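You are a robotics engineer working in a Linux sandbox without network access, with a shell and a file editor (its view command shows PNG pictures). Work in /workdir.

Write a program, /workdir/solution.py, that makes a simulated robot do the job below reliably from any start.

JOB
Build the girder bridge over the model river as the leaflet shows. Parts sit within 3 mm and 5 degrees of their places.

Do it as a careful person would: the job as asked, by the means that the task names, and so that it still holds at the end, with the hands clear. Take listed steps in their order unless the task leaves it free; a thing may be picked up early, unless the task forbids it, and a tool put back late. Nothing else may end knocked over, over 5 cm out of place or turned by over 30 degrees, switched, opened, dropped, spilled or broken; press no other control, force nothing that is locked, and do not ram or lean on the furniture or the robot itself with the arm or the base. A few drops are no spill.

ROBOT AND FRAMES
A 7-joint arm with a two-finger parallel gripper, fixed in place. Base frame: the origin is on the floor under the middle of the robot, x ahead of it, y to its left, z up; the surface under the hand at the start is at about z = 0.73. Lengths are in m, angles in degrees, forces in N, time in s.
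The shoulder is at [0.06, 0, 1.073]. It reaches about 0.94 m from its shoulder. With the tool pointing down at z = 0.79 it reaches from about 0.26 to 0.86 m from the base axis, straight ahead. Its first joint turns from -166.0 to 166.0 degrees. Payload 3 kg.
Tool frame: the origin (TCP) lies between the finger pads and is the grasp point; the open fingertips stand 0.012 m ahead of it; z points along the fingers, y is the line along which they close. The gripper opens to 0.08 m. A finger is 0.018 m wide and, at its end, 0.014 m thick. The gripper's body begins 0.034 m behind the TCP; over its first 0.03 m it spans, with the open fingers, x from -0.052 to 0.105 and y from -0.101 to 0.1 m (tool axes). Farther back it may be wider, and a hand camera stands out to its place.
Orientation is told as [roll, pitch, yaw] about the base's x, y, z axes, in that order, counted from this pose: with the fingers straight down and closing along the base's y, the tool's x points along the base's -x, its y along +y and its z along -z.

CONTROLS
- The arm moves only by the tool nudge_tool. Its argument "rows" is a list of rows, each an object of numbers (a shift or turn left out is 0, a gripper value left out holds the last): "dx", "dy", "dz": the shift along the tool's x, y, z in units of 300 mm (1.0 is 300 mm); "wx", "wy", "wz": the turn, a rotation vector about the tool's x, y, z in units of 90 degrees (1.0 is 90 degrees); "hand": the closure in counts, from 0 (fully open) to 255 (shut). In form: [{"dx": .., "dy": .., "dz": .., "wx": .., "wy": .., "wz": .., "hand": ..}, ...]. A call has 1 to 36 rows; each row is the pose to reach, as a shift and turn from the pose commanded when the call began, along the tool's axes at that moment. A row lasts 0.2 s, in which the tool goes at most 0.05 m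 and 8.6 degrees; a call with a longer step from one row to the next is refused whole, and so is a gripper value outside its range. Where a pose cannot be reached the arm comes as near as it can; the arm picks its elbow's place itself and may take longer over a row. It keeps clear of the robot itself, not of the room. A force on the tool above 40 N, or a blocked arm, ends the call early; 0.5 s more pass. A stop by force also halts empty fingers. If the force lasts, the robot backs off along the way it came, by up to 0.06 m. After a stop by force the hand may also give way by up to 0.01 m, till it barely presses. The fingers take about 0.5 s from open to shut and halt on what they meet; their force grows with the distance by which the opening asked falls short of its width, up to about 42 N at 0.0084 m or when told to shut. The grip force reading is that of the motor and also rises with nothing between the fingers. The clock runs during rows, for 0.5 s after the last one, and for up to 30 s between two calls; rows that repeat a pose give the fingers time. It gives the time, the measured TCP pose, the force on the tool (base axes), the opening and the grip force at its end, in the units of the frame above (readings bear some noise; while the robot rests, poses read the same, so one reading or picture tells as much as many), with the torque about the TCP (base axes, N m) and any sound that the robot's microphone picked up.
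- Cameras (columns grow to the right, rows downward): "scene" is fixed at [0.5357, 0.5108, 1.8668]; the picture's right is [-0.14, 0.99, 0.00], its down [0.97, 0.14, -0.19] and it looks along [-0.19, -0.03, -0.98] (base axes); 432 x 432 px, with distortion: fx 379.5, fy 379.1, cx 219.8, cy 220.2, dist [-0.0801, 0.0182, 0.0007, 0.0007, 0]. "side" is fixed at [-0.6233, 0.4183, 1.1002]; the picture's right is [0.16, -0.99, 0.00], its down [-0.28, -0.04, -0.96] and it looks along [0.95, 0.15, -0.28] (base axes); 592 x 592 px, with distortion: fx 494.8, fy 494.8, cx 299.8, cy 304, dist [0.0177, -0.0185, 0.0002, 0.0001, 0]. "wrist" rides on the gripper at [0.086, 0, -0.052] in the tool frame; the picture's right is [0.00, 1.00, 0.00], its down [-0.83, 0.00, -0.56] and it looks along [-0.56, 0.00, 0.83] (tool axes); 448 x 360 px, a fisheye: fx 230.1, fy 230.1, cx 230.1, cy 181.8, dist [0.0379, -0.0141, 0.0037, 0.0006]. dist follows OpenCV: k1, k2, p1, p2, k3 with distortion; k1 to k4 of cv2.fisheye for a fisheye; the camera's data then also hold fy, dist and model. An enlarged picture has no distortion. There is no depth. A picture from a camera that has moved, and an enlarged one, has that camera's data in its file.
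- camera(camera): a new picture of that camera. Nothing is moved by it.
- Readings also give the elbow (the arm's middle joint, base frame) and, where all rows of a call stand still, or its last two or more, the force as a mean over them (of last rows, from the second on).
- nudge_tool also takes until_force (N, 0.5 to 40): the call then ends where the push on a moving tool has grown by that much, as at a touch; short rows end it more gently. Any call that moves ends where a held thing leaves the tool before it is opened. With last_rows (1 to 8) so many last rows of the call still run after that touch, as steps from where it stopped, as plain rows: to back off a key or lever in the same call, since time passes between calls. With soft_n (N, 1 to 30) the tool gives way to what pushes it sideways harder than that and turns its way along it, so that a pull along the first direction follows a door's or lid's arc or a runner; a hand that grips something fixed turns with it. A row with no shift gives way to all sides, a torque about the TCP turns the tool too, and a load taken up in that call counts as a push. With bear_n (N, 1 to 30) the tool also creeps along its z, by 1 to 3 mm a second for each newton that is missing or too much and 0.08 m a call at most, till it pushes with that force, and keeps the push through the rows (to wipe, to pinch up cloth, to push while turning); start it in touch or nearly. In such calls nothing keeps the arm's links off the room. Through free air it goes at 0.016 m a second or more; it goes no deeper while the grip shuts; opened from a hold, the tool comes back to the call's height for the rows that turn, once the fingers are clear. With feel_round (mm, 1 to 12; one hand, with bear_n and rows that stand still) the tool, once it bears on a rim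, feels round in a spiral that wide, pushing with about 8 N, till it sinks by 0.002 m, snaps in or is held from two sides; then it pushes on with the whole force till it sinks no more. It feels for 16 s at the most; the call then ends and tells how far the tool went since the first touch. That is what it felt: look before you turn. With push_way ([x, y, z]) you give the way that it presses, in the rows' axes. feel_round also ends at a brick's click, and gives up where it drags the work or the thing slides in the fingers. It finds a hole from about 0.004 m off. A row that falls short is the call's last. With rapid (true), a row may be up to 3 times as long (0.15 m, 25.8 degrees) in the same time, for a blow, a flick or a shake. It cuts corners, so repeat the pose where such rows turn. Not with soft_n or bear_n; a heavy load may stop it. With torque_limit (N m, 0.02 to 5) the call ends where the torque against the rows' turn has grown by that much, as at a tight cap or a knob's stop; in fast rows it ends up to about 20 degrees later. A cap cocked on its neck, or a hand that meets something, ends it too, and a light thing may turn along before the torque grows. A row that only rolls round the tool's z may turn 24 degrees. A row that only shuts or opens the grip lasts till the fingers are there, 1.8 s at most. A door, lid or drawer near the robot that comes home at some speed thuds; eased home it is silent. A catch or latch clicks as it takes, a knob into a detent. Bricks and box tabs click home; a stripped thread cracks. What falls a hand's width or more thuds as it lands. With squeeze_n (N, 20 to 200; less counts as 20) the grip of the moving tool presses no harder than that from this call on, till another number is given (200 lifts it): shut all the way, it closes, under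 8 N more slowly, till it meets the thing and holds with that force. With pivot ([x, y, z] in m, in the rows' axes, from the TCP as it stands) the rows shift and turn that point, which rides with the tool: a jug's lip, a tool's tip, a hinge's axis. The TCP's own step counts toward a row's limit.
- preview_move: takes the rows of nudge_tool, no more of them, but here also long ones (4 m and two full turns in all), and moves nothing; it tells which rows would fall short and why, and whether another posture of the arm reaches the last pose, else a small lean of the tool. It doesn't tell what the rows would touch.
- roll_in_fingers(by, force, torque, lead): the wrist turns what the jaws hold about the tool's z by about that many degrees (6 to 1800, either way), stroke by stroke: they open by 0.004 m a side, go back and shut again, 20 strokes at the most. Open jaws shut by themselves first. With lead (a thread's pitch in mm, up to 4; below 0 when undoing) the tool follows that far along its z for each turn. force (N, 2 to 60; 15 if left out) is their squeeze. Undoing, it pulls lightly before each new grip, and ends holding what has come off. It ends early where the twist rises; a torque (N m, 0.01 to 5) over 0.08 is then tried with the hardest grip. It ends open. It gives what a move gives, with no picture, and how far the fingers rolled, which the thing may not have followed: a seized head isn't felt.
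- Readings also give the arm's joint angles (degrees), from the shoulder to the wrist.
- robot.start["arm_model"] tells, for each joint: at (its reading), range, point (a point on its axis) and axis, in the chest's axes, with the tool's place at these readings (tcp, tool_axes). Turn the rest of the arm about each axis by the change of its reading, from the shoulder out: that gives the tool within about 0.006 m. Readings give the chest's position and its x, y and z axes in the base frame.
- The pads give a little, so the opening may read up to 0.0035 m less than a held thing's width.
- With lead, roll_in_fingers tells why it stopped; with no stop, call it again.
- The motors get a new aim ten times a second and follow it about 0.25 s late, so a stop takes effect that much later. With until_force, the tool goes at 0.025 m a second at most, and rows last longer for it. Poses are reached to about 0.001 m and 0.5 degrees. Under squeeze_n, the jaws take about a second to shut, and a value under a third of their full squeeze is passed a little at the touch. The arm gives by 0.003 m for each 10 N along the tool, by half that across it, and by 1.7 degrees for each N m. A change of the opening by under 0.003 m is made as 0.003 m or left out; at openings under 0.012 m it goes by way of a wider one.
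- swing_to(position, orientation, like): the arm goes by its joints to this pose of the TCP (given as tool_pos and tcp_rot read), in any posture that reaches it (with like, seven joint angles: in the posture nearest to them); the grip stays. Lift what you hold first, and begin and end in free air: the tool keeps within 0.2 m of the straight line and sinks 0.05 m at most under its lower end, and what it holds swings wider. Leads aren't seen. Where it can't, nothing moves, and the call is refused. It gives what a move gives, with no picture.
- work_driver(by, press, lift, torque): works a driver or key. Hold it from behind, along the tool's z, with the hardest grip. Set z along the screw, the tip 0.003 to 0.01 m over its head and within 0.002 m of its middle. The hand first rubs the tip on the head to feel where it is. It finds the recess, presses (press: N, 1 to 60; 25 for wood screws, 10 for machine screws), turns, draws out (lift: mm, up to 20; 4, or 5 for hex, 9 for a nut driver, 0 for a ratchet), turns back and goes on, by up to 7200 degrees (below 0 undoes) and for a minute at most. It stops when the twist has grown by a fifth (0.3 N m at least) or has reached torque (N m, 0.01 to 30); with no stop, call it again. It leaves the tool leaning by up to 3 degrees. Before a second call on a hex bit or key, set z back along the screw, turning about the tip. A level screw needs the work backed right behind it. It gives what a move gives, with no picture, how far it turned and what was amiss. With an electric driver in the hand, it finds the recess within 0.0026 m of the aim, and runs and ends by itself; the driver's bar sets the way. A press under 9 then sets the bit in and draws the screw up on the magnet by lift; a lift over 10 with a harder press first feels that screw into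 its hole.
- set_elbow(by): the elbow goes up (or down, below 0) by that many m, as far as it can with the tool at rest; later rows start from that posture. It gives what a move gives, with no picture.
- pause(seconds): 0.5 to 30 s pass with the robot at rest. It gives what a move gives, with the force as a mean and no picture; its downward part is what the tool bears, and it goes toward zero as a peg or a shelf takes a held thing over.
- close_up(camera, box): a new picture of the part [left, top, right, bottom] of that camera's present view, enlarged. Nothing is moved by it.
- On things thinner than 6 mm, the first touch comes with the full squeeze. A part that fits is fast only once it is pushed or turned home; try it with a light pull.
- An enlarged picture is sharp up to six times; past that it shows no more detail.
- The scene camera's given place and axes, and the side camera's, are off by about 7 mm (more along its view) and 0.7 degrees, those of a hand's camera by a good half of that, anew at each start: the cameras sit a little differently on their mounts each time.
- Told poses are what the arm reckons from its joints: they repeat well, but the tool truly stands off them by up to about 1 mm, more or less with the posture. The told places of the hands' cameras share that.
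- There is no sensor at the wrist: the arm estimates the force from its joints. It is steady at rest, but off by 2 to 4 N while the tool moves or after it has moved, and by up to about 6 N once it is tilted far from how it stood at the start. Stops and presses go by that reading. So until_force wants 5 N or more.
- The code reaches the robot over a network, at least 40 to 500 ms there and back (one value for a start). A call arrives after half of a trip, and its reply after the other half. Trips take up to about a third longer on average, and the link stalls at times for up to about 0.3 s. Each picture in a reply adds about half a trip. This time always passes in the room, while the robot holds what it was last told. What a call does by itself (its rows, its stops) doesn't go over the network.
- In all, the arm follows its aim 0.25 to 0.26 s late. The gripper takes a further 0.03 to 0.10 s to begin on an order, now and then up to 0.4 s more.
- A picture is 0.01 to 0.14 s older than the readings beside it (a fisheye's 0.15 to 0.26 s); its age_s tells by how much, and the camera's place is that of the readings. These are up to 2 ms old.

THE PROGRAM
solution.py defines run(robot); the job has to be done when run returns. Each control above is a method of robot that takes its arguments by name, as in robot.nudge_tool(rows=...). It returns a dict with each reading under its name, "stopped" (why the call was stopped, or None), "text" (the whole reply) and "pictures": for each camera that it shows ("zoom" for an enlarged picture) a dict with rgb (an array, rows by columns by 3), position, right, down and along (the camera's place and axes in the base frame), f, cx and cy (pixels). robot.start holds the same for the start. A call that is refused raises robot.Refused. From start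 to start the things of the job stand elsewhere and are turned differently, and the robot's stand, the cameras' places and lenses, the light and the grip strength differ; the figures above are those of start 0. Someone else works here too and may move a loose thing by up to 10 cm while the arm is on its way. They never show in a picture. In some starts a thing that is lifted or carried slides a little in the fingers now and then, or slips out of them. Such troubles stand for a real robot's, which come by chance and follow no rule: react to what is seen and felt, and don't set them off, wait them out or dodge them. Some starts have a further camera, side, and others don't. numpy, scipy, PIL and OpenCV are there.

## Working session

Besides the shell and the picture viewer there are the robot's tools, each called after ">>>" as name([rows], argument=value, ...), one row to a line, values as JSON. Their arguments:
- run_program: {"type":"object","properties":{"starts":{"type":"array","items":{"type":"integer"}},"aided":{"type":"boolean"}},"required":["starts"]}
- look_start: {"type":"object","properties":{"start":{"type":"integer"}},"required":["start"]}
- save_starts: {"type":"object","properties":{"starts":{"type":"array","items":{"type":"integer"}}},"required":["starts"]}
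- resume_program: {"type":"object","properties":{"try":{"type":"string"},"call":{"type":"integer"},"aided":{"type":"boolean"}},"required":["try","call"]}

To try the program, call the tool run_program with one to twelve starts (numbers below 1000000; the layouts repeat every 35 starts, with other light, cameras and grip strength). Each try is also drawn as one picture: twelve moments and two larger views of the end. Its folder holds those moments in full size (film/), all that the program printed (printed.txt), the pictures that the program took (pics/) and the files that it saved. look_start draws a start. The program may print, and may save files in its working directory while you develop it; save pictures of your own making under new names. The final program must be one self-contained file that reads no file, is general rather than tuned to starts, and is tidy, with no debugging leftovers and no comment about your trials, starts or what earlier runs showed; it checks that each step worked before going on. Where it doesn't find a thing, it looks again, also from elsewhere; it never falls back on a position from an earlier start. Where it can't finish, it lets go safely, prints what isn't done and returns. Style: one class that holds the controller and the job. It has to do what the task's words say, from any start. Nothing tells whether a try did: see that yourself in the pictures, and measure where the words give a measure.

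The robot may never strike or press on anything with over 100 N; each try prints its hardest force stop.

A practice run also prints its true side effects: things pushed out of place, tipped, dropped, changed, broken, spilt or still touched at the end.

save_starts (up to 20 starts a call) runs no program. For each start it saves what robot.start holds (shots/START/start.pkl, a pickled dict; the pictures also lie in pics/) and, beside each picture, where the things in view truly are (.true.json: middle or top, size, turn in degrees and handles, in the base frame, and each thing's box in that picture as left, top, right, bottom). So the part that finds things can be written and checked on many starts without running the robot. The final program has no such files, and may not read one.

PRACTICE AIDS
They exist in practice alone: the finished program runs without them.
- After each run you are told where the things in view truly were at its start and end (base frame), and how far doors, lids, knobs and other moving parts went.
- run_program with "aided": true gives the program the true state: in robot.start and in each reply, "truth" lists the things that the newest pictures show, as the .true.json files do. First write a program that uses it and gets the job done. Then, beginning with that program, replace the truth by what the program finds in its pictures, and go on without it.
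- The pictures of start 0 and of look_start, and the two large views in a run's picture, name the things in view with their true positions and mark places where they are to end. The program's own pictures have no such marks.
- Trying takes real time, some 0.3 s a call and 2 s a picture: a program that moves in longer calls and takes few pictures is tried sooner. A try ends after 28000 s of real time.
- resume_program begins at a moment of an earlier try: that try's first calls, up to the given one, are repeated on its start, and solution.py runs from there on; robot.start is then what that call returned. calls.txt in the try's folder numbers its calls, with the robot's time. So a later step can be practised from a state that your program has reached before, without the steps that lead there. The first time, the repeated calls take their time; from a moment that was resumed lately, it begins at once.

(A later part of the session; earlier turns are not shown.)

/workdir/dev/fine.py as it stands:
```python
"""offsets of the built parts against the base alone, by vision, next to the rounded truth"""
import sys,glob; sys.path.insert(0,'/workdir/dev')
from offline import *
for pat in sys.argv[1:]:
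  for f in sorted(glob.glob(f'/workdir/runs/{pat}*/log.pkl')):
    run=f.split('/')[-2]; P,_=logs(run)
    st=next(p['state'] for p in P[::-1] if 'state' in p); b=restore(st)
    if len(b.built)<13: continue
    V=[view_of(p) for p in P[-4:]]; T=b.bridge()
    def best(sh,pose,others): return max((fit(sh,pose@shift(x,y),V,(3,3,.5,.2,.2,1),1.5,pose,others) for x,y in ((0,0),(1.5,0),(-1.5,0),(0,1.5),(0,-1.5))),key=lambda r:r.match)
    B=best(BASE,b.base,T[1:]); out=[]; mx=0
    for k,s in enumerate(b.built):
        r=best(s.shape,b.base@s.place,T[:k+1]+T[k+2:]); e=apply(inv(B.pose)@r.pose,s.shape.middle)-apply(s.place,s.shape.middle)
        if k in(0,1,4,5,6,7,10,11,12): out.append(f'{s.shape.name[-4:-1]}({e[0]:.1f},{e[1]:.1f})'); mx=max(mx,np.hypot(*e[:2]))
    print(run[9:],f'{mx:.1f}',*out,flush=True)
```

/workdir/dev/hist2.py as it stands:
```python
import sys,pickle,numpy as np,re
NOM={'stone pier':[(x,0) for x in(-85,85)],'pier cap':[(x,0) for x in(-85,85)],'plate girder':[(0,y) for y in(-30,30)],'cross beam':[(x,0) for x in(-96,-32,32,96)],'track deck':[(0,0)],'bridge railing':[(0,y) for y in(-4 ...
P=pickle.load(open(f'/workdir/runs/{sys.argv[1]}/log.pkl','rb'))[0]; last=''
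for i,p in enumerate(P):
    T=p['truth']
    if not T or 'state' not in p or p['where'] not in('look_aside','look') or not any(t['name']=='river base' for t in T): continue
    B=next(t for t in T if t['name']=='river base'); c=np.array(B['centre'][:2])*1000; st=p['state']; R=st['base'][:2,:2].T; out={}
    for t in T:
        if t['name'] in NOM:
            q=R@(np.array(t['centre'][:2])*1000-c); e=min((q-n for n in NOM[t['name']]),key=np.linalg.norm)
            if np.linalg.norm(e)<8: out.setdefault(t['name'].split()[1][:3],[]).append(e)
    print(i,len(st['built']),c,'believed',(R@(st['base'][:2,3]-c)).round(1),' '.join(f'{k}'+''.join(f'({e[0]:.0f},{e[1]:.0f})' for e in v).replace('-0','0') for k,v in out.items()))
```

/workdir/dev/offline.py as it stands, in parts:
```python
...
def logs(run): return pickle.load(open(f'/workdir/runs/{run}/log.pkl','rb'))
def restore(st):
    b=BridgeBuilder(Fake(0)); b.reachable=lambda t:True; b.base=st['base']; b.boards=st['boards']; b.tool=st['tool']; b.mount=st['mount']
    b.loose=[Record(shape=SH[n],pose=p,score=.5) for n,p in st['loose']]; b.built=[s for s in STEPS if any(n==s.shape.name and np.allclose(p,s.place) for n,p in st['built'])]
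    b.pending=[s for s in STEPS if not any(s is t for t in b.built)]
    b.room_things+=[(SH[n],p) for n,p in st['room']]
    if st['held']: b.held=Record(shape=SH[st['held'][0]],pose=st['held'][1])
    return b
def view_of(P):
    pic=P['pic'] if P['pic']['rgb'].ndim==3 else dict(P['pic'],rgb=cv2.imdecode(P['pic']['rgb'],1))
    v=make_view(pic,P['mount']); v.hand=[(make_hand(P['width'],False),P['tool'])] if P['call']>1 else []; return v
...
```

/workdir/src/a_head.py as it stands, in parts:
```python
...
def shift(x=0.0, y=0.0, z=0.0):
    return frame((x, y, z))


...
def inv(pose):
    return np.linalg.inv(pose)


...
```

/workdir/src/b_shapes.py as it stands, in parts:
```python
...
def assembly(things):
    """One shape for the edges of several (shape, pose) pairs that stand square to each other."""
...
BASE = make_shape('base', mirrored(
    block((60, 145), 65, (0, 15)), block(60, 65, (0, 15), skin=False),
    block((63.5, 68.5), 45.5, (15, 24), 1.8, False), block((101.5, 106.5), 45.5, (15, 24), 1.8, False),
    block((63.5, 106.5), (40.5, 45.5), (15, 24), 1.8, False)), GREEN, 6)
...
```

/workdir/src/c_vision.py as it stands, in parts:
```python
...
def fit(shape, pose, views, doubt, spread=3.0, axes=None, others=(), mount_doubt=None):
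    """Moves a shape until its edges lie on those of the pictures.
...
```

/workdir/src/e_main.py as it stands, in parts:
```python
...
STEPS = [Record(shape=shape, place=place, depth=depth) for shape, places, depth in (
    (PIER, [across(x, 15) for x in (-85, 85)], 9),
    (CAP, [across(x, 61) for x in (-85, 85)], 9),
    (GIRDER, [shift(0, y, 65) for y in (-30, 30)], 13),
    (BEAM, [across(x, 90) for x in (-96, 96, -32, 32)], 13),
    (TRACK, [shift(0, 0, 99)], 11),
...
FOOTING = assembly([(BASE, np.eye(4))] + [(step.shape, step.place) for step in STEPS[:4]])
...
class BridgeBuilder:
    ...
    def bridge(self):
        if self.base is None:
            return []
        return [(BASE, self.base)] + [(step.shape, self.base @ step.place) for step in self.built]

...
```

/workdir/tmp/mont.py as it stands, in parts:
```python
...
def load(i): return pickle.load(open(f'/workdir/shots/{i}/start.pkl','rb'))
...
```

```bash
cd /workdir && python dev/hist2.py 038_start1039; echo; python dev/hist2.py 038_start1009; echo; python dev/err.py 038; cat dev/footer.py; cat dev/offline.py
```

```text
4 0 [557. 380.] believed [-0.3  0.2] 
19 1 [557. 380.] believed [-0.3  0.5] pie(-1,0)
25 2 [557. 380.] believed [ 0.5 -0.2] pie(-1,-1)(-1,-1)
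31 2 [557. 380.] believed [ 0.5 -0.2] pie(-1,-1)(-1,-1)
39 3 [557. 380.] believed [-0.4  0.8] pie(-1,-1)(-1,0) cap(-2,1)
45 4 [557. 380.] believed [ 0.3 -1. ] pie(-1,-1)(-1,0) cap(-1,-1)(-2,0)
51 5 [557. 380.] believed [-0.4 -0.2] pie(-1,-1)(-1,0) cap(0,0)(-1,1) gir(0,0)
62 6 [557. 380.] believed [-0.3 -0.6] pie(-1,0)(0,0) cap(-1,0)(-1,1) gir(4,1)(-1,0)
66 6 [557. 380.] believed [-0.5  0. ] pie(-1,0)(0,0) cap(-1,0)(-1,0) gir(4,1)(-1,0)
76 6 [557. 380.] believed [-0.8 -0.3] pie(-1,-1)(0,0) cap(-1,0)(-1,1) gir(-1,1)(-2,0)
82 7 [557. 380.] believed [-0.7  0.8] pie(-1,-1)(0,0) cap(-1,0)(-1,1) gir(-1,1)(-2,0) bea(-2,2)
88 8 [557. 380.] believed [-1.2 -0.7] pie(-1,-1)(0,0) cap(-1,0)(-1,1) gir(-2,1)(-3,0) bea(-2,0)(-2,2)
94 9 [557. 380.] believed [-1.5  0.4] pie(-1,-1)(0,0) cap(-1,0)(-1,1) gir(-2,1)(-3,0) bea(-2,0)(-3,0)(-2,2)
104 10 [557. 380.] believed [-2.1  0.6] pie(-1,-1)(0,0) cap(-1,0)(-1,1) gir(-2,1)(-3,0) bea(-2,0)(-2,0)(-2,0)(-2,1)
110 11 [557. 380.] believed [-2.4  0.5] pie(-1,-1)(0,0) cap(-1,0)(-1,1) gir(-2,1)(-3,0) bea(-3,1)(-2,1)(-3,1)(-2,1) dec(-3,2)
119 12 [557. 380.] believed [-2.2  0.6] pie(-1,-1)(0,0) cap(-1,0)(-1,1) gir(-2,1)(-2,0) bea(-2,1)(-2,1)(-3,1)(-2,2) rai(-2,1) dec(-3,2)
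128 13 [557. 380.] believed [-1.8  0.2] pie(-1,0)(0,0) cap(-1,0)(-1,1) gir(-2,1)(-2,0) bea(-2,1)(-2,1)(-3,1)(-2,2) rai(-1,1)(-2,1) dec(-3,2)
130 13 [557. 380.] believed [-2.1  1.2] pie(-1,-1)(0,0) cap(-1,0)(-1,1) gir(-2,1)(-3,0) bea(-2,1)(-2,1)(-3,1)(-2,2) rai(-1,1)(-2,1) dec(-3,2)

5 0 [450. 462.] believed [1.3 0.1] 
17 1 [450. 462.] believed [1.2 0.1] pie(1,1)
23 2 [450. 462.] believed [ 1.1 -0.5] pie(1,0)(1,1)
29 3 [450. 462.] believed [1.6 0.4] pie(1,0)(1,1) cap(2,0)
35 4 [450. 462.] believed [ 1.4 -0.4] pie(1,0)(1,1) cap(1,0)(2,0)
41 5 [450. 462.] believed [ 1.5 -0.6] pie(1,0)(1,1) cap(1,0)(2,0) gir(2,0)
47 6 [450. 462.] believed [ 2.3 -1.3] pie(1,0)(1,1) cap(1,-1)(2,0) gir(2,0)(2,-1)
53 7 [450. 462.] believed [ 2.  -0.5] pie(1,0)(1,1) cap(1,-1)(2,0) gir(2,0)(2,-1) bea(2,0)
59 8 [450. 462.] believed [ 1.8 -1.2] pie(1,0)(1,1) cap(1,0)(2,0) gir(2,0)(2,-1) bea(2,-1)(2,-1)
65 9 [450. 462.] believed [ 2.5 -0.4] pie(1,0)(1,1) cap(1,-1)(2,0) gir(2,0)(2,-1) bea(2,-1)(2,1)(2,0)
71 10 [450. 462.] believed [ 2.4 -0.7] pie(1,0)(2,0) cap(1,-1)(2,0) gir(2,0)(3,0) bea(2,0)(2,-1)(3,0)(2,-1)
77 11 [450. 462.] believed [ 3.  -0.9] pie(1,0)(2,0) cap(1,-1)(2,0) gir(2,0)(3,0) bea(3,-1)(2,-1)(3,0)(3,0) dec(2,0)
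86 12 [450. 462.] believed [ 2.7 -0.6] pie(1,0)(2,0) cap(1,0)(2,0) gir(2,0)(3,0) bea(2,0)(2,-1)(3,0)(3,0) rai(2,0) dec(2,0)
95 13 [450. 462.] believed [ 2.7 -0.9] pie(1,0)(2,0) cap(1,-1)(2,0) gir(2,0)(3,0) bea(2,0)(2,-1)(3,0)(3,0) rai(1,0)(2,-1) dec(2,0)
97 13 [450. 462.] believed [ 2.4 -0.6] pie(1,0)(2,0) cap(1,-1)(2,0) gir(2,0)(3,0) bea(2,0)(2,-1)(3,0)(3,0) rai(1,0)(2,-1) dec(2,0)

038_start100 pie(-1,-1)(1,1) cap(0,0)(1,1) gir(1,0)(1,0) bea(0,1)(1,0)(1,1)(1,0) rai(1,0)(1,0) dec(1,1) max 1.4
038_start100 pie(0,0)(0,0) cap(1,0)(0,0) gir(1,-1)(1,0) bea(1,0)(0,-1)(0,-1)(0,-1) rai(0,-2)(0,-1) dec(0,-1) max 1.8
038_start100 pie(0,-1)(1,0) cap(0,-1)(0,-1) gir(1,-1)(-1,-1) bea(0,-1)(0,-1)(0,-1)(-1,-1) rai(0,0)(0,-1) dec(0,-1) max 1.5
038_start100 pie(-1,-1)(-2,1) cap(-1,-1)(-2,1) gir(-2,0)(-2,0) bea(-2,-1)(-2,0)(-3,1)(-3,1) rai(-2,0)(-1,1) dec(-2,0) max 2.8
038_start101 pie(1,-1)(0,1) cap(1,-1)(1,0) gir(1,-1)(1,0) bea(2,0)(1,-1)(1,0)(2,1) rai(1,-1)(1,-1) dec(1,-1) max 1.7
038_start103 pie(1,1)(0,0) cap(1,0)(1,-1) gir(2,-1)(3,0) bea(2,-2)(2,0)(3,-1)(2,-2) rai(1,-1)(2,-1) dec(3,-2) max 3.3
038_start104 pie(0,1)(0,0) cap(0,0)(1,0) gir(2,0)(2,0) bea(2,0)(1,0)(2,0)(2,0) rai(0,0)(1,-1) dec(1,0) max 1.6
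038_start104 pie(0,2)(0,0) cap(-1,2)(-1,-1) gir(0,0)(0,0) bea(1,1)(1,1)(1,0)(0,-1) rai(-1,0)(1,0) dec(1,1) max 2.3
038_start351 pie(1,0)(1,1) cap(-1,-1)(0,1) gir(-1,0)(-1,0) bea(-1,1)(0,0)(0,2)(-1,0) rai(-1,1)(0,1) dec(-1,1) max 2.1


# ======== development logging ========
import pickle as _pk, time as _tm, sys as _sys, traceback as _tb
np.set_printoptions(suppress=True, linewidth=200, formatter={'float': lambda v: f'{v:.1f}'.replace('-0.0', '0.0').removesuffix('.0')})
_LOG = open('log.txt', 'w', buffering=1); _PICS = []; _FITS = []; _T0 = _tm.time()
def _say(*a): print(f'[{_tm.time()-_T0:5.0f}]', *a, file=_LOG)
_mv = make_view
def make_view(picture, *a):
    v = _mv(picture, *a); v.id = len(_PICS) - 1; return v
def _ps(p):
    e = Rotation.from_matrix(p[:3, :3]).as_euler('xyz', degrees=True); return f'{p[:3,3].round(1)}{e.round(1)}'
class _Proxy:
    def __init__(s, r): s._r = r; s.start = r.start; s.Refused = r.Refused; s.n = 0; s.b = None
    def __getattr__(s, name):
        f = getattr(s._r, name)
        def call(**kw):
            r = f(**kw); s.n += 1
            if name == 'close_up':
                b = s.b
                _PICS.append(dict(pic=dict(r['pictures']['zoom'], rgb=cv2.imencode('.png', r['pictures']['zoom']['rgb'])[1]), call=s.n, truth=r.get('truth'), tool=camera_of(r['pictures']['zoom']) @ inv(b.camera_on_hand), width=b.opening, mount=b.mount.copy(), where=_sys._getframe(2).f_code.co_name, t=_tm.time()-_T0))
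                _say(f'  #{s.n} pic {len(_PICS)-1} creep', step_of(inv(b.tool) @ _PICS[-1]['tool']) if kw['camera'] == 'wrist' else '')
            elif name == 'preview_move':
                if r.get('would fall short'): _say(f'  #{s.n} preview', r['text'][:300].replace('\n', ' '))
            else:
                M = frame(np.multiply(r['tool_pos'], 1000), Rotation.from_euler('xyz', r['tcp_rot'], degrees=True).as_matrix() @ TOOL_DOWN)
                if 'rows' not in kw: s.C = M
                else: s.C = s.C @ pose_of(np.array([kw['rows'][-1].get(k, 0) for k in ('dx', 'dy', 'dz', 'wx', 'wy', 'wz')]) * ([300] * 3 + [90] * 3))
                e = step_of(inv(s.C) @ M)
                if r['stopped']: s.C = M
                _say(f"  #{s.n} {name[:5]} {len(kw.get('rows', []))} {[k[:5] for k in kw if k != 'rows']} t={r['t']}", M[:3, 3].round(1), r['tcp_rot'], 'e', e.round(1), 'F', np.round(r['wrist_force']), 'w', round(r['width'] * 1000, 1), 'q', np.round(r['joint angles'][1:]), (r['stopped'] or '')[:70])
            return r
        return call
def _state(b):
    return dict(base=None if b.base is None else b.base.copy(), boards=[p.copy() for p in b.boards], loose=[(p.shape.name, p.pose.copy()) for p in b.loose], built=[(s.shape.name, s.place) for s in b.built],
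                held=b.held and (b.held.shape.name, b.held.pose.copy()), tool=b.tool.copy(), mount=b.mount.copy(), room=[(getattr(s, 'name', 'wall'), p) for s, p in b.room_things[1:]])
_fit = fit
def fit(shape, pose, views, *a, **k):
    r = _fit(shape, pose, views, *a, **k)
    _FITS.append((views[-1].id, shape.name, r.pose, r.match, r.count, r.support, pose)); return r
_BEST = [None]; _bf = best_fit; _fh = fit_held
def fit_held(shape, hold, tool, views):
    r = _fh(shape, hold, tool, views); _BEST[0] = (0, shape.name, r.pose, r.match, r.count, r.support, tool @ hold); return r
def best_fit(shape, starts, *a, **k):
    r = _bf(shape, starts, *a, **k); _BEST[0] = (0, shape.name, r.pose, r.match, r.count, r.merit, starts[0]); _BEST.append(_BEST[0]); return r
def _wrap(name):
    f = getattr(BridgeBuilder, name)
    def g(b, *a, **k):
        before = [(p.shape.name, p.pose) for p in b.loose]; n = len(_FITS); held = b.held and b.held.pose.copy(); base = None if b.base is None else b.base.copy()
        if name in ('search', 'set_down', 'recover', 'rescan', 'untangle'): _say('==', name, len(b.built))
        del _BEST[1:]
        if name == 'advance': _say('== complete', b.pending[0].shape.name, len(b.built))
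        try:
            r = f(b, *a, **k)
        except Exception as e:
            if not getattr(e, 'seen', 0): e.seen = 1; _say('!!', name, e, [round(float(x[3]), 2) for x in _FITS[n:]][:8])
            raise
        finally:
            if _PICS and name in ('locate', 'check_base', 'check_hold', 'misfit', 'survey_board', 'calibrate', 'take_stock'): _PICS[-1]['state'] = _state(b)
        F = _FITS[n:]
        if name == 'advance': _FITS.clear()
        pass; best = _BEST[0] if F else None
        if name == 'check_hold': _say('  hold', step_of(b.held.pose @ inv(held)), f'm={best[3]:.2f}/{best[5]:.2f} n={best[4]}')
        if name == 'check_base': _say('  base', step_of(inv(base) @ b.base), f'm={max(x[3] for x in F):.2f}')
        if name in ('locate', 'misfit') and best:
            for best in _BEST[1:]: _say(' ', name, best[1], round(float(r), 2), step_of(inv(best[6]) @ best[2]), _ps(best[2]), f'm={best[3]:.2f}/{best[5]:.2f} n={best[4]}')
        if name == 'plan_for' and r: _say('  plan', f'{r.cost:.2f}', 'grasp', _ps(r.grasp), 'open', r.opening, 'direct' if r.step else 'clear' if r.rough else 'berth')
        if name == 'calibrate': _say('  mount', step_of(b.mount), _ps(b.base), f'm={F[-1][3]:.2f}')
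        if name in ('survey', 'rescan'):
            for p in b.loose:
                if name == 'survey' or not any(n == p.shape.name and gap(q, p.pose)[0] < 4 for n, q in before): _say('  loose', p.shape.name, _ps(p.pose), round(getattr(p, 'score', 0), 2))
            if name == 'rescan':
                for t in _PICS[-1]['truth'] or []:
                    key = t['name'].split()[-1]
                    if key in ('pier', 'cap', 'girder', 'beam', 'railing', 'deck') and not any(np.linalg.norm(apply(q, s.middle) - np.multiply(t['centre'], 1000)) < 5 for s, q in b.things()): _say('  ?? UNKNOWN', key, t['centre'], t['yaw'], t['tilt'])
            for s, p in (b.room_things[1:] + [(BOARD, p) for p in b.boards]) * (name == 'survey'): _say('  fixed', getattr(s, 'name', 'wall'), _ps(p))
        return r
    setattr(BridgeBuilder, name, g)
for _n in ('untangle', 'advance', 'search', 'rescan', 'set_down', 'recover', 'check_hold', 'check_base', 'locate', 'misfit', 'plan_for', 'calibrate', 'survey', 'survey_board', 'take_stock', 'approach', 'pick', 'build_in', 'go'): _wrap(_n)
def run(robot):
    p = _Proxy(robot); b = p.b = BridgeBuilder(p); p.C = b.tool.copy()
    try:
        _DEV(b) if '_DEV' in globals() else b.run()
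    except Exception:
        _say(_tb.format_exc()); print(_tb.format_exc()[-200:])
    finally:
        _pk.dump((_PICS, []), open('log.pkl', 'wb')); _say('end')
_rec = BridgeBuilder.recover; _NREC = {}
def _recover(b, **k):
    n = len(b.built); _NREC[n] = _NREC.get(n, 0) + 1
    if _NREC[n] > 5: raise KeyError('dev abort: too many troubles on one step')
    return _rec(b, **k)
BridgeBuilder.recover = _recover
_lg = BridgeBuilder.let_go
def _let_go(b):
    held = b.held; pose = b.tool @ held.pose; _lg(b)
    if slender(held.shape) and abs(pose[2, 0]) > 0.9 and _PICS[-1]['truth']:
        b.photograph(NEAR)
        _say('  STOOD?', held.shape.name, f'believed tilt {np.degrees(np.arcsin(pose[2, 1])):.1f}', apply(pose, held.shape.middle), [(t['centre'], t['tilt']) for t in _PICS[-1]['truth'] if held.shape.name in t['name']])
BridgeBuilder.let_go = _let_go
import sys; sys.path.insert(0,'/workdir/dev')
from vis import *; from truth import truth
G=load(); globals().update({k:v for k,v in G.items() if not k.startswith('__')})
NAMES={'stone pier':(PIER,90),'pier cap':(CAP,90),'cross beam':(BEAM,90),'plate girder':(GIRDER,0),'bridge railing':(RAILING,0),'track deck':(TRACK,0),'river base':(BASE,0)}
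def true_pose(t):
    """approximate: tilt direction unknown"""
    sh,dy=NAMES[t['name']]; c=np.array(t['centre'])*1000
    up=Y if t['tilt']>60 else Z
    p=shift(*c[:2])@turn(Z,t['yaw']+dy)@resting(sh,90*up[1],0,0)
    p[2,3]+=c[2]-apply(p,sh.middle)[2]
    return sh,p
class Fake:
    Refused=ValueError
    def __init__(s,i): s.start=pickle.load(open(f'/workdir/shots/{i}/start.pkl','rb'))
def world(i):
    b=BridgeBuilder(Fake(i)); T=truth(i); b.reachable=lambda tools:True
    for t in T:
        if t['name']=='river base': b.base=levelled(true_pose(t)[1])
        elif t['name'] in NAMES:
            sh,p=true_pose(t); b.loose.append(Record(shape=sh,pose=p,tilt=t['tilt'],score=.7))
            if sh is GIRDER: b.boards.append(board_under(p))
        elif 'leaflet' in t['name']:
            b.room_things.append((LEAFLET,shift(*np.array(t['centre'])*1000)@turn(Z,t['yaw'])@shift(0,-96.5,-133)@LEAFLET_LEAN))
    r=min(b.boards,key=lambda p:heading(p[:3,3]-SHOULDER))
    s=np.sign(r[:3,0]@(r[:3,3]-b.base[:3,3]))
    b.room_things.append((WALL,r@turn(Z,-90*s)@shift(0,288,0)))
    return b
def ps(p):
    return f'{p[:3,3].round(1)}{Rotation.from_matrix(p[:3,:3]).as_euler("xyz",degrees=True).round(0)}'
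SH={s.name:s for s in (BASE,PIER,CAP,GIRDER,BEAM,TRACK,RAILING,BOARD,LEAFLET)}; SH['wall']=WALL
def logs(run): return pickle.load(open(f'/workdir/runs/{run}/log.pkl','rb'))
def restore(st):
    b=BridgeBuilder(Fake(0)); b.reachable=lambda t:True; b.base=st['base']; b.boards=st['boards']; b.tool=st['tool']; b.mount=st['mount']
    b.loose=[Record(shape=SH[n],pose=p,score=.5) for n,p in st['loose']]; b.built=[s for s in STEPS if any(n==s.shape.name and np.allclose(p,s.place) for n,p in st['built'])]
    b.pending=[s for s in STEPS if not any(s is t for t in b.built)]
    b.room_things+=[(SH[n],p) for n,p in st['room']]
    if st['held']: b.held=Record(shape=SH[st['held'][0]],pose=st['held'][1])
    return b
def view_of(P):
    pic=P['pic'] if P['pic']['rgb'].ndim==3 else dict(P['pic'],rgb=cv2.imdecode(P['pic']['rgb'],1))
    v=make_view(pic,P['mount']); v.hand=[(make_hand(P['width'],False),P['tool'])] if P['call']>1 else []; return v
def show(run,ids,out='/workdir/tmp/a.png',cols=3,scale=1,fits=False,bare=False):
    ims=[]
    for r,i in ([(run,i) for i in ids] if run else ids):
        P,F=logs(r); v=view_of(P[i]); st=next((P[k]['state'] for k in list(range(i,len(P)))+list(range(i,0,-1)) if 'state' in P[k])); b=restore(st)
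        T=[t for t in b.things() if t[0] is not BOARD]+(b.load(P[i]['tool']) if b.held else [])
        if fits: T=[(SH[f[1]],f[2],f'{f[3]:.2f}',(0,0,255)) for f in F if f[0]==i and f[1] in SH]
        im=draw(G,v,[] if bare else T,scale,others=[] if fits else T); cv2.putText(im,f'{r} {i} {P[i]["where"]}',(3,12),0,.4,(0,255,255)); ims.append(im)
    tile(ims,cols,out)
if __name__=='__main__':
  for i in map(int,sys.argv[1:]) if sys.argv[1:] else range(35):
    b=world(i); out=[]; t0=time.time()
    for step in STEPS:
        for n in range(4):
            c=[p for p in b.loose if p.shape is step.shape]
            if not c: out.append('none'); b.built.append(step); break
            part=max(c,key=lambda part: part.pose[2, 2] - gap(part.pose, b.base @ step.place)[0] / 2000)
            plan=b.plan_for(part,step)
            if not plan: out.append(f'FAIL:{step.shape.name}'); b.loose=[p for p in b.loose if p is not part]; b.built.append(step); break
            b.tool=plan.goal@plan.grasp
            pitch=np.degrees(np.arccos(-b.tool[2,2]))
            out.append(f'{step.shape.name[:2]}{"" if plan.step else "S"}:{plan.cost:.1f}'+(f'/p{pitch:.0f}' if pitch>1 else ''))
            if plan.step: b.loose=[p for p in b.loose if p is not part]; b.built.append(step); break
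            part.pose=plan.goal
    print(i,' '.join(out),f'{time.time()-t0:.0f}s',flush=True)
```

```bash
cd /workdir && time python dev/fine.py 038; nproc; free -g
```

```text
1002 4.4 pie(-0.2,-2.1) pie(-4.4,0.8) rde(0.1,4.0) rde(0.2,0.5) bea(0.1,0.6) bea(0.1,0.5) rac(-0.4,0.5) lin(-0.4,0.6) lin(-0.4,0.2)
1003 2.5 pie(-0.4,-0.0) pie(-2.3,1.0) rde(0.1,1.5) rde(-0.4,0.1) bea(-0.3,-0.5) bea(0.4,-0.6) rac(-0.8,-0.9) lin(-0.4,-0.8) lin(-0.6,-0.6)
1008 9.9 pie(-0.9,-0.1) pie(-9.4,3.1) rde(-0.2,0.8) rde(-0.5,1.4) bea(-0.5,1.2) bea(-0.4,0.9) rac(-0.6,1.3) lin(-0.1,0.6) lin(-0.9,0.6)
1009 2.0 pie(-1.7,-1.1) pie(0.4,0.3) rde(0.6,1.7) rde(1.0,-0.1) bea(0.7,-0.2) bea(1.4,-1.0) rac(-0.1,-0.7) lin(0.1,-0.4) lin(0.2,-0.3)
1012 3.4 pie(-0.4,0.6) pie(0.1,-0.7) rde(0.5,2.0) rde(0.1,-3.4) bea(0.4,-0.3) bea(1.1,-0.3) rac(-0.1,-0.4) lin(1.0,-0.4) lin(-0.0,-0.0)
1039 5.3 pie(2.1,1.4) pie(-1.6,0.9) rde(-0.6,5.3) rde(-1.0,-0.0) bea(-1.6,1.7) bea(-1.3,1.9) rac(-1.3,1.9) lin(-1.1,1.7) lin(-0.5,1.3)
1040 5.8 pie(-5.1,-2.7) pie(-0.7,-2.4) rde(1.5,-0.7) rde(1.5,-0.4) bea(1.3,-0.6) bea(1.4,0.3) rac(1.5,-0.2) lin(1.6,0.0) lin(0.5,0.1)
1046 2.8 pie(-2.6,-1.1) pie(0.3,-0.5) rde(-0.6,2.3) rde(-0.3,0.2) bea(-0.3,0.4) bea(-0.1,-0.8) rac(-1.3,-0.3) lin(-1.1,-0.4) lin(0.3,-0.5)
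351 2.4 pie(1.0,-2.2) pie(-0.1,0.5) rde(0.5,-1.0) rde(0.2,0.2) bea(0.3,-0.3) bea(1.1,-0.3) rac(0.1,-0.3) lin(0.3,-0.6) lin(-0.1,-0.3)
2
               total        used        free      shared  buff/cache   available
Mem:               3           0           3           0           0           3
Swap:              0           0           0
real	0m29.519s
user	0m29.251s
sys	0m0.237s
```

```bash
cd /workdir && ls runs | cut -c1-3 | sort | uniq -c | tr '\n' ' '; cat > dev/sw2.py <<'E'
"""base-alone offset against the assembly, by vision, next to the truth"""
import sys,glob; sys.path.insert(0,'/workdir/dev')
from offline import *
NOM={'plate girder':[(0,y) for y in(-30,30)],'cross beam':[(x,0) for x in(-96,-32,32,96)],'track deck':[(0,0)]}
rows=[]
for pat in sys.argv[2:]:
  for f in sorted(glob.glob(f'/workdir/runs/{pat}*/log.pkl')):
    run=f.split('/')[-2]; P,_=logs(run)
    for i,p in enumerate(P):
        if p['where']!=sys.argv[1] or 'state' not in p or not p['truth']: continue
        b=restore(p['state']); T=p['truth']
        if len(b.built)<11 or not any(t['name']=='river base' for t in T): continue
        c=np.array(next(t for t in T if t['name']=='river base')['centre'][:2])*1000; R=b.base[:2,:2].T; es=[]
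        for t in T:
            if t['name'] in NOM:
                q=R@(np.array(t['centre'][:2])*1000-c); e=min((q-n for n in NOM[t['name']]),key=np.linalg.norm)
                if np.linalg.norm(e)<8 and t['name']!='plate girder': es.append(e)
        if not es: continue
        V=[view_of(p)]+([view_of(P[i-1])] if sys.argv[1]!='straighten' else []); out=[]
        for sh,k in((BASE,1),(FOOTING,5)):
            others=b.bridge()[k:]+b.load(b.tool)
            r=max((fit(sh,b.base@shift(x,y),V,(3,3,.5,.05,.05,.2),1.5,b.base,others) for x,y in((0,0),(2,0),(-2,0),(0,2),(0,-2),(0,4),(0,-4))),key=lambda r:r.match)
            out+=[*-(inv(b.base)@r.pose)[:2,3],r.match,r.count]
        e=np.mean(es,axis=0); rows.append([*e,*out])
        print(run[9:],i,'true',e.round(1),'base',np.round(out[:2],1),f'{out[2]:.2f}',out[3],'footing',np.round(out[4:6],1),f'{out[6]:.2f}',out[7],flush=True)
r=np.array(rows); print('true sd',r[:,:2].std(0),'resid base',(r[:,2:4]-r[:,:2]).std(0),'footing',(r[:,6:8]-r[:,:2]).std(0))
E
time python dev/sw2.py straighten 029 038
```

```text
      1 003       1 004       1 005       1 006       1 007      12 008       1 009       1 010       1 011       2 012      10 013      12 014       6 015       3 016       7 017       1 018       1 019       1 020       6 021       6 022       6 023       6 024       4 025       1 026       8 027       8 028      12 029       1 035       1 036       1 037      10 038 355 95 true [ 1.1 -0.2] base [ 0.2 -0.3] 0.74 152 footing [ 0.1 -0.3] 0.69 189
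355 104 true [ 1.1 -0.2] base [0.1 0.1] 0.71 141 footing [ 0.2 -0.1] 0.66 190
356 87 true [ 0.2 -0.9] base [-0.  -0.4] 0.70 171 footing [ 0.1 -0.3] 0.68 231
356 96 true [ 0.5 -1.2] base [ 0.1 -0.6] 0.68 180 footing [ 0.3 -0.8] 0.62 236
358 91 true [-0.4 -0.2] base [-0.2 -0.5] 0.69 174 footing [-0.3 -0.3] 0.64 230
358 100 true [-0.4 -0.2] base [-0.7  0.2] 0.70 160 footing [-0.9  0. ] 0.64 228
360 94 true [0.3 0.2] base [-0.2 -0.5] 0.68 155 footing [-0.1 -0.4] 0.60 220
360 103 true [ 0.4 -0.2] base [-0.3 -0.5] 0.71 157 footing [-0.2 -0.3] 0.59 226
362 88 true [1.  0.6] base [0.3 0.5] 0.65 169 footing [0.3 0.4] 0.60 210
362 97 true [1.  0.6] base [0.3 0.5] 0.64 154 footing [0.3 0.5] 0.64 192
367 87 true [-0.7 -0.2] base [-0.4  0.2] 0.72 149 footing [-0.1  0.3] 0.68 193
367 96 true [-0.7 -0.2] base [-0.5  0.2] 0.65 172 footing [-0.1  0.4] 0.61 279
1002 87 true [0.7 0.4] base [0.3 0.2] 0.72 162 footing [0.3 0. ] 0.69 199
1002 96 true [0.7 0.4] base [0.2 0.4] 0.70 159 footing [0.3 0.3] 0.70 196
1003 91 true [ 0.5 -1. ] base [-0.  -0.3] 0.66 139 footing [-0.  -0.2] 0.64 185
1003 100 true [ 0.5 -1. ] base [-0.2 -0.3] 0.69 155 footing [ 0.  -0.4] 0.59 221
1008 86 true [-0.1  1.2] base [-0.6  0.6] 0.74 151 footing [-0.6  0.6] 0.69 185
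1008 97 true [0.1 1.1] base [-0.5  0.6] 0.74 134 footing [-0.2  0.7] 0.65 193
1009 84 true [ 2.3 -0.3] base [ 1.5 -0.2] 0.65 158 footing [ 1.4 -0.2] 0.60 200
1009 93 true [ 2.3 -0.3] base [ 0.8 -0.6] 0.67 170 footing [ 0.8 -0.5] 0.61 217
1012 88 true [ 1.2 -0.3] base [0.1 0.4] 0.68 165 footing [0.1 0.2] 0.66 218
1012 97 true [ 1.2 -0.3] base [ 0.2 -0. ] 0.67 175 footing [ 0.3 -0.2] 0.63 251
1039 117 true [-2.4  1.3] base [-1.2  0.2] 0.68 155 footing [-1.2  0.3] 0.66 190
1039 126 true [-2.4  1.3] base [-0.7  0.6] 0.69 148 footing [-0.6  0.6] 0.63 187
1040 93 true [ 1.5 -0.1] base [ 0.5 -0.4] 0.74 127 footing [ 0.4 -0.4] 0.69 159
1040 102 true [ 1.5 -0.1] base [ 1.3 -0.7] 0.77 98 footing [ 1.3 -0.7] 0.71 121
1046 99 true [-0.6 -0.6] base [-0.  -0.1] 0.75 138 footing [-0.1 -0.1] 0.70 172
1046 110 true [-0.6 -0.5] base [-0.2 -0.2] 0.71 128 footing [-0.1 -0.2] 0.67 181
351 86 true [ 0.7 -0.7] base [ 0.3 -0.5] 0.70 169 footing [ 0.3 -0.4] 0.69 212
351 95 true [ 0.7 -0.7] base [ 0.1 -0.2] 0.68 161 footing [ 0.2 -0.2] 0.66 215
true sd [1.09 0.66] resid base [0.68 0.48] footing [0.72 0.46]
real	0m8.402s
user	0m8.133s
sys	0m0.338s
```

```bash
cd /workdir && cat > dev/sw3.py <<'E'
"""deck against base alone, by vision, next to the truth"""
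import sys,glob; sys.path.insert(0,'/workdir/dev')
from offline import *
NOM={'plate girder':[(0,y) for y in(-30,30)],'cross beam':[(x,0) for x in(-96,-32,32,96)],'track deck':[(0,0)]}
rows=[]
DECK=assembly([(s.shape,s.place) for s in STEPS[6:11]])
for pat in sys.argv[2:]:
  for f in sorted(glob.glob(f'/workdir/runs/{pat}*/log.pkl')):
    run=f.split('/')[-2]; P,_=logs(run)
    for i,p in enumerate(P):
        if p['where']!=sys.argv[1] or 'state' not in p or not p['truth']: continue
        try: b=restore(p['state'])
        except Exception: continue
        T=p['truth']
        if len(b.built)<11 or not any(t['name']=='river base' for t in T): continue
        c=np.array(next(t for t in T if t['name']=='river base')['centre'][:2])*1000; R=b.base[:2,:2].T; es=[]
        for t in T:
            if t['name'] in NOM:
                q=R@(np.array(t['centre'][:2])*1000-c); e=min((q-n for n in NOM[t['name']]),key=np.linalg.norm)
                if np.linalg.norm(e)<8 and t['name']!='plate girder': es.append(e)
        if not es: continue
        V=[view_of(p)]+([view_of(P[i-1])] if sys.argv[1]!='straighten' else []); out=[]; B=b.bridge()
        for sh,others in((BASE,B[1:]),(DECK,B[:7]+B[12:])):
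            others=others+b.load(b.tool)
            r=max((fit(sh,b.base@shift(x,y),V,(3,3,.5,.05,.05,.2),1.5,b.base,others) for x,y in((0,0),(2,0),(-2,0),(0,2),(0,-2),(0,4),(0,-4))),key=lambda r:r.match)
            out+=[*(inv(b.base)@r.pose)[:3,3],r.match,r.count]
        e=np.mean(es,axis=0); m=np.subtract(out[5:7],out[:2]); rows.append([*e,*m])
        print(run[9:],i,'true',e.round(1),'meas',m.round(1),'base',np.round(out[:3],1),f'{out[3]:.2f}',out[4],'deck',np.round(out[5:8],1),f'{out[8]:.2f}',out[9],flush=True)
r=np.array(rows); print('true sd',r[:,:2].std(0),'resid',(r[:,2:4]-r[:,:2]).std(0),'slope',[np.polyfit(r[:,k],r[:,2+k],1)[0] for k in(0,1)])
E
time python dev/sw3.py straighten 027 028 029 038
```

```text
283 97 true [-1.4  0.9] meas [-1.2  1.3] base [ 0.8 -1.4 -0.4] 0.68 159 deck [-0.4 -0.1  0.3] 0.59 613
283 106 true [-1.2  0.6] meas [-1.4  1.5] base [ 1.3 -0.9 -0.8] 0.67 140 deck [-0.1  0.5  0. ] 0.55 664
301 93 true [-0.1 -0.1] meas [ 0.1 -0.3] base [-0.1  0.3 -0.4] 0.72 160 deck [ 0.  -0.   0.1] 0.55 701
301 102 true [-0.1 -0.1] meas [-2.9 -0.4] base [ 2.9  0.7 -0.7] 0.63 36 deck [ 0.   0.3 -0. ] 0.50 672
322 87 true [0.5 0.4] meas [ 0.6 -0. ] base [-0.3  0.  -0.2] 0.74 167 deck [ 0.3 -0.   0.3] 0.57 639
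322 96 true [0.5 0.4] meas [0.8 0.2] base [-0.4  0.  -0.3] 0.73 156 deck [0.3 0.2 0.3] 0.58 579
326 86 true [ 0.9 -0.4] meas [ 0.3 -0.2] base [-0.2  0.2 -0.7] 0.67 160 deck [0.  0.  0.1] 0.56 721
326 95 true [ 0.9 -0.6] meas [0.3 0.2] base [-0.1 -0.1 -0.8] 0.63 169 deck [ 0.1  0.2 -0.2] 0.45 639
330 85 true [-0.6  0.3] meas [-0.3 -0.2] base [ 0.1  0.2 -0.7] 0.71 149 deck [-0.2  0.1 -0. ] 0.57 665
330 94 true [-0.3  0.3] meas [0.  0.5] base [-0.3 -0.3 -0.9] 0.73 144 deck [-0.3  0.3 -0.2] 0.49 639
333 90 true [ 1.6 -0.9] meas [ 1.1 -0.8] base [-0.5  0.7 -0.9] 0.67 163 deck [ 0.6 -0.1 -0.1] 0.58 694
333 99 true [ 1.6 -0.9] meas [ 1.2 -0.5] base [-0.7  0.4 -0.7] 0.65 178 deck [ 0.6 -0.  -0.3] 0.53 669
333 112 true [ 1.7 -1.1] meas [ 0.9 -0.6] base [-0.6  0.6 -0.6] 0.67 175 deck [ 0.3 -0.  -0.2] 0.54 655
342 89 true [-0.4  0.1] meas [-0.4  0.7] base [ 0.6 -0.5 -0.7] 0.75 127 deck [ 0.1  0.2 -0. ] 0.57 630
342 98 true [-0.4  0.1] meas [-0.4  0.8] base [ 0.7 -0.4 -0.6] 0.75 139 deck [ 0.3  0.4 -0.1] 0.52 558
349 95 true [-0.1  0.4] meas [-0.7 -0. ] base [ 0.5 -0.  -0.4] 0.77 124 deck [-0.2 -0.   0.1] 0.63 636
349 115 true [0.2 0.7] meas [ 1.  -0.5] base [-1.1  0.  -0.6] 0.68 131 deck [-0.1 -0.4 -0.1] 0.54 105
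355 95 true [ 1.1 -0.2] meas [ 0.6 -0.3] base [-0.2  0.3 -1. ] 0.74 152 deck [ 0.4 -0.1  0. ] 0.51 628
355 104 true [ 1.1 -0.2] meas [0.9 0.1] base [-0.1 -0.1 -1.1] 0.71 141 deck [ 0.8 -0.  -0.4] 0.53 566
356 87 true [ 0.2 -0.9] meas [ 0.4 -0.5] base [ 0.   0.4 -0.5] 0.70 171 deck [ 0.4 -0.1 -0.1] 0.58 681
356 96 true [ 0.5 -1.2] meas [ 0.2 -0.5] base [-0.1  0.6 -0.3] 0.68 180 deck [0.1 0.1 0.1] 0.55 598
358 91 true [-0.4 -0.2] meas [-0.4 -0.5] base [ 0.2  0.5 -0.8] 0.69 174 deck [-0.2 -0.1 -0. ] 0.54 639
358 100 true [-0.4 -0.2] meas [-0.5  0.3] base [ 0.7 -0.2 -0.4] 0.70 160 deck [ 0.3  0.2 -0.2] 0.54 589
360 94 true [0.3 0.2] meas [-0.3 -0.5] base [ 0.2  0.5 -0.5] 0.68 155 deck [-0.  -0.1  0.1] 0.61 720
360 103 true [ 0.4 -0.2] meas [-0.  -0.3] base [ 0.3  0.5 -0.9] 0.71 157 deck [ 0.3  0.1 -0.3] 0.55 620
362 88 true [1.  0.6] meas [0.5 0.5] base [-0.3 -0.5 -0.9] 0.65 169 deck [0.2 0.  0.2] 0.51 615
362 97 true [1.  0.6] meas [0.8 0.8] base [-0.3 -0.5 -1. ] 0.64 154 deck [ 0.5  0.3 -0.3] 0.47 642
367 87 true [-0.7 -0.2] meas [-0.2  0.2] base [ 0.4 -0.2 -0.1] 0.72 149 deck [0.2 0.  0. ] 0.56 665
367 96 true [-0.7 -0.2] meas [-0.4  0.5] base [ 0.5 -0.2 -0.5] 0.65 172 deck [ 0.1  0.3 -0.1] 0.55 559
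1002 87 true [0.7 0.4] meas [0.5 0.2] base [-0.3 -0.2 -1. ] 0.72 162 deck [ 0.2  0.  -0.1] 0.62 611
1002 96 true [0.7 0.4] meas [0.2 0.6] base [-0.2 -0.4 -0.4] 0.70 159 deck [0.  0.2 0. ] 0.60 610
1003 91 true [ 0.5 -1. ] meas [-0.  -0.5] base [ 0.   0.3 -0.7] 0.66 139 deck [-0.  -0.2  0.2] 0.62 686
1003 100 true [ 0.5 -1. ] meas [-0.3 -0.2] base [ 0.2  0.3 -0.4] 0.69 155 deck [-0.   0.1 -0. ] 0.57 620
1008 86 true [-0.1  1.2] meas [-0.6  0.7] base [ 0.6 -0.6 -1. ] 0.74 151 deck [0. 0. 0.] 0.64 682
1008 97 true [0.1 1.1] meas [-0.6  1.2] base [ 0.5 -0.6 -0.7] 0.74 134 deck [-0.   0.6 -0.2] 0.58 654
1009 84 true [ 2.3 -0.3] meas [ 1.4 -0.2] base [-1.5  0.2 -0.1] 0.65 158 deck [-0.1 -0.   0.3] 0.57 735
1009 93 true [ 2.3 -0.3] meas [ 1.1 -0.5] base [-0.8  0.6 -0.7] 0.67 170 deck [ 0.2  0.1 -0.1] 0.55 621
1012 88 true [ 1.2 -0.3] meas [0.4 0.3] base [-0.1 -0.4 -0.7] 0.68 165 deck [ 0.3 -0.1  0.1] 0.57 770
1012 97 true [ 1.2 -0.3] meas [0.4 0. ] base [-0.2  0.  -0.5] 0.67 175 deck [ 0.1  0.  -0.1] 0.52 657
1039 117 true [-2.4  1.3] meas [-1.8  0.5] base [ 1.2 -0.2 -0.7] 0.68 155 deck [-0.6  0.2 -0.1] 0.54 587
1039 126 true [-2.4  1.3] meas [-1.7  1. ] base [ 0.7 -0.6 -0.9] 0.69 148 deck [-1.   0.4 -0.2] 0.45 566
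1040 93 true [ 1.5 -0.1] meas [ 0.9 -0.5] base [-0.5  0.4 -1. ] 0.74 127 deck [ 0.4 -0.1 -0. ] 0.53 594
1040 102 true [ 1.5 -0.1] meas [ 0.9 -0.8] base [-1.3  0.7 -0.5] 0.77 98 deck [-0.4 -0.1 -0.4] 0.52 543
1046 99 true [-0.6 -0.6] meas [ 0.2 -0.2] base [ 0.   0.1 -0.4] 0.75 138 deck [ 0.2 -0.1  0.4] 0.60 648
1046 110 true [-0.6 -0.5] meas [-0.1 -0.1] base [0.2 0.2 0.1] 0.71 128 deck [0.1 0.1 0.2] 0.60 599
351 86 true [ 0.7 -0.7] meas [ 0.4 -0.5] base [-0.3  0.5 -0.9] 0.70 169 deck [0.1 0.  0. ] 0.64 691
351 95 true [ 0.7 -0.7] meas [0.3 0. ] base [-0.1  0.2 -0.9] 0.68 161 deck [ 0.2  0.2 -0.3] 0.60 672
true sd [1.03 0.63] resid [0.61 0.49] slope [np.float64(0.659678598211568), np.float64(0.5849779573701243)]
real	0m16.961s
user	0m16.584s
sys	0m0.485s
```

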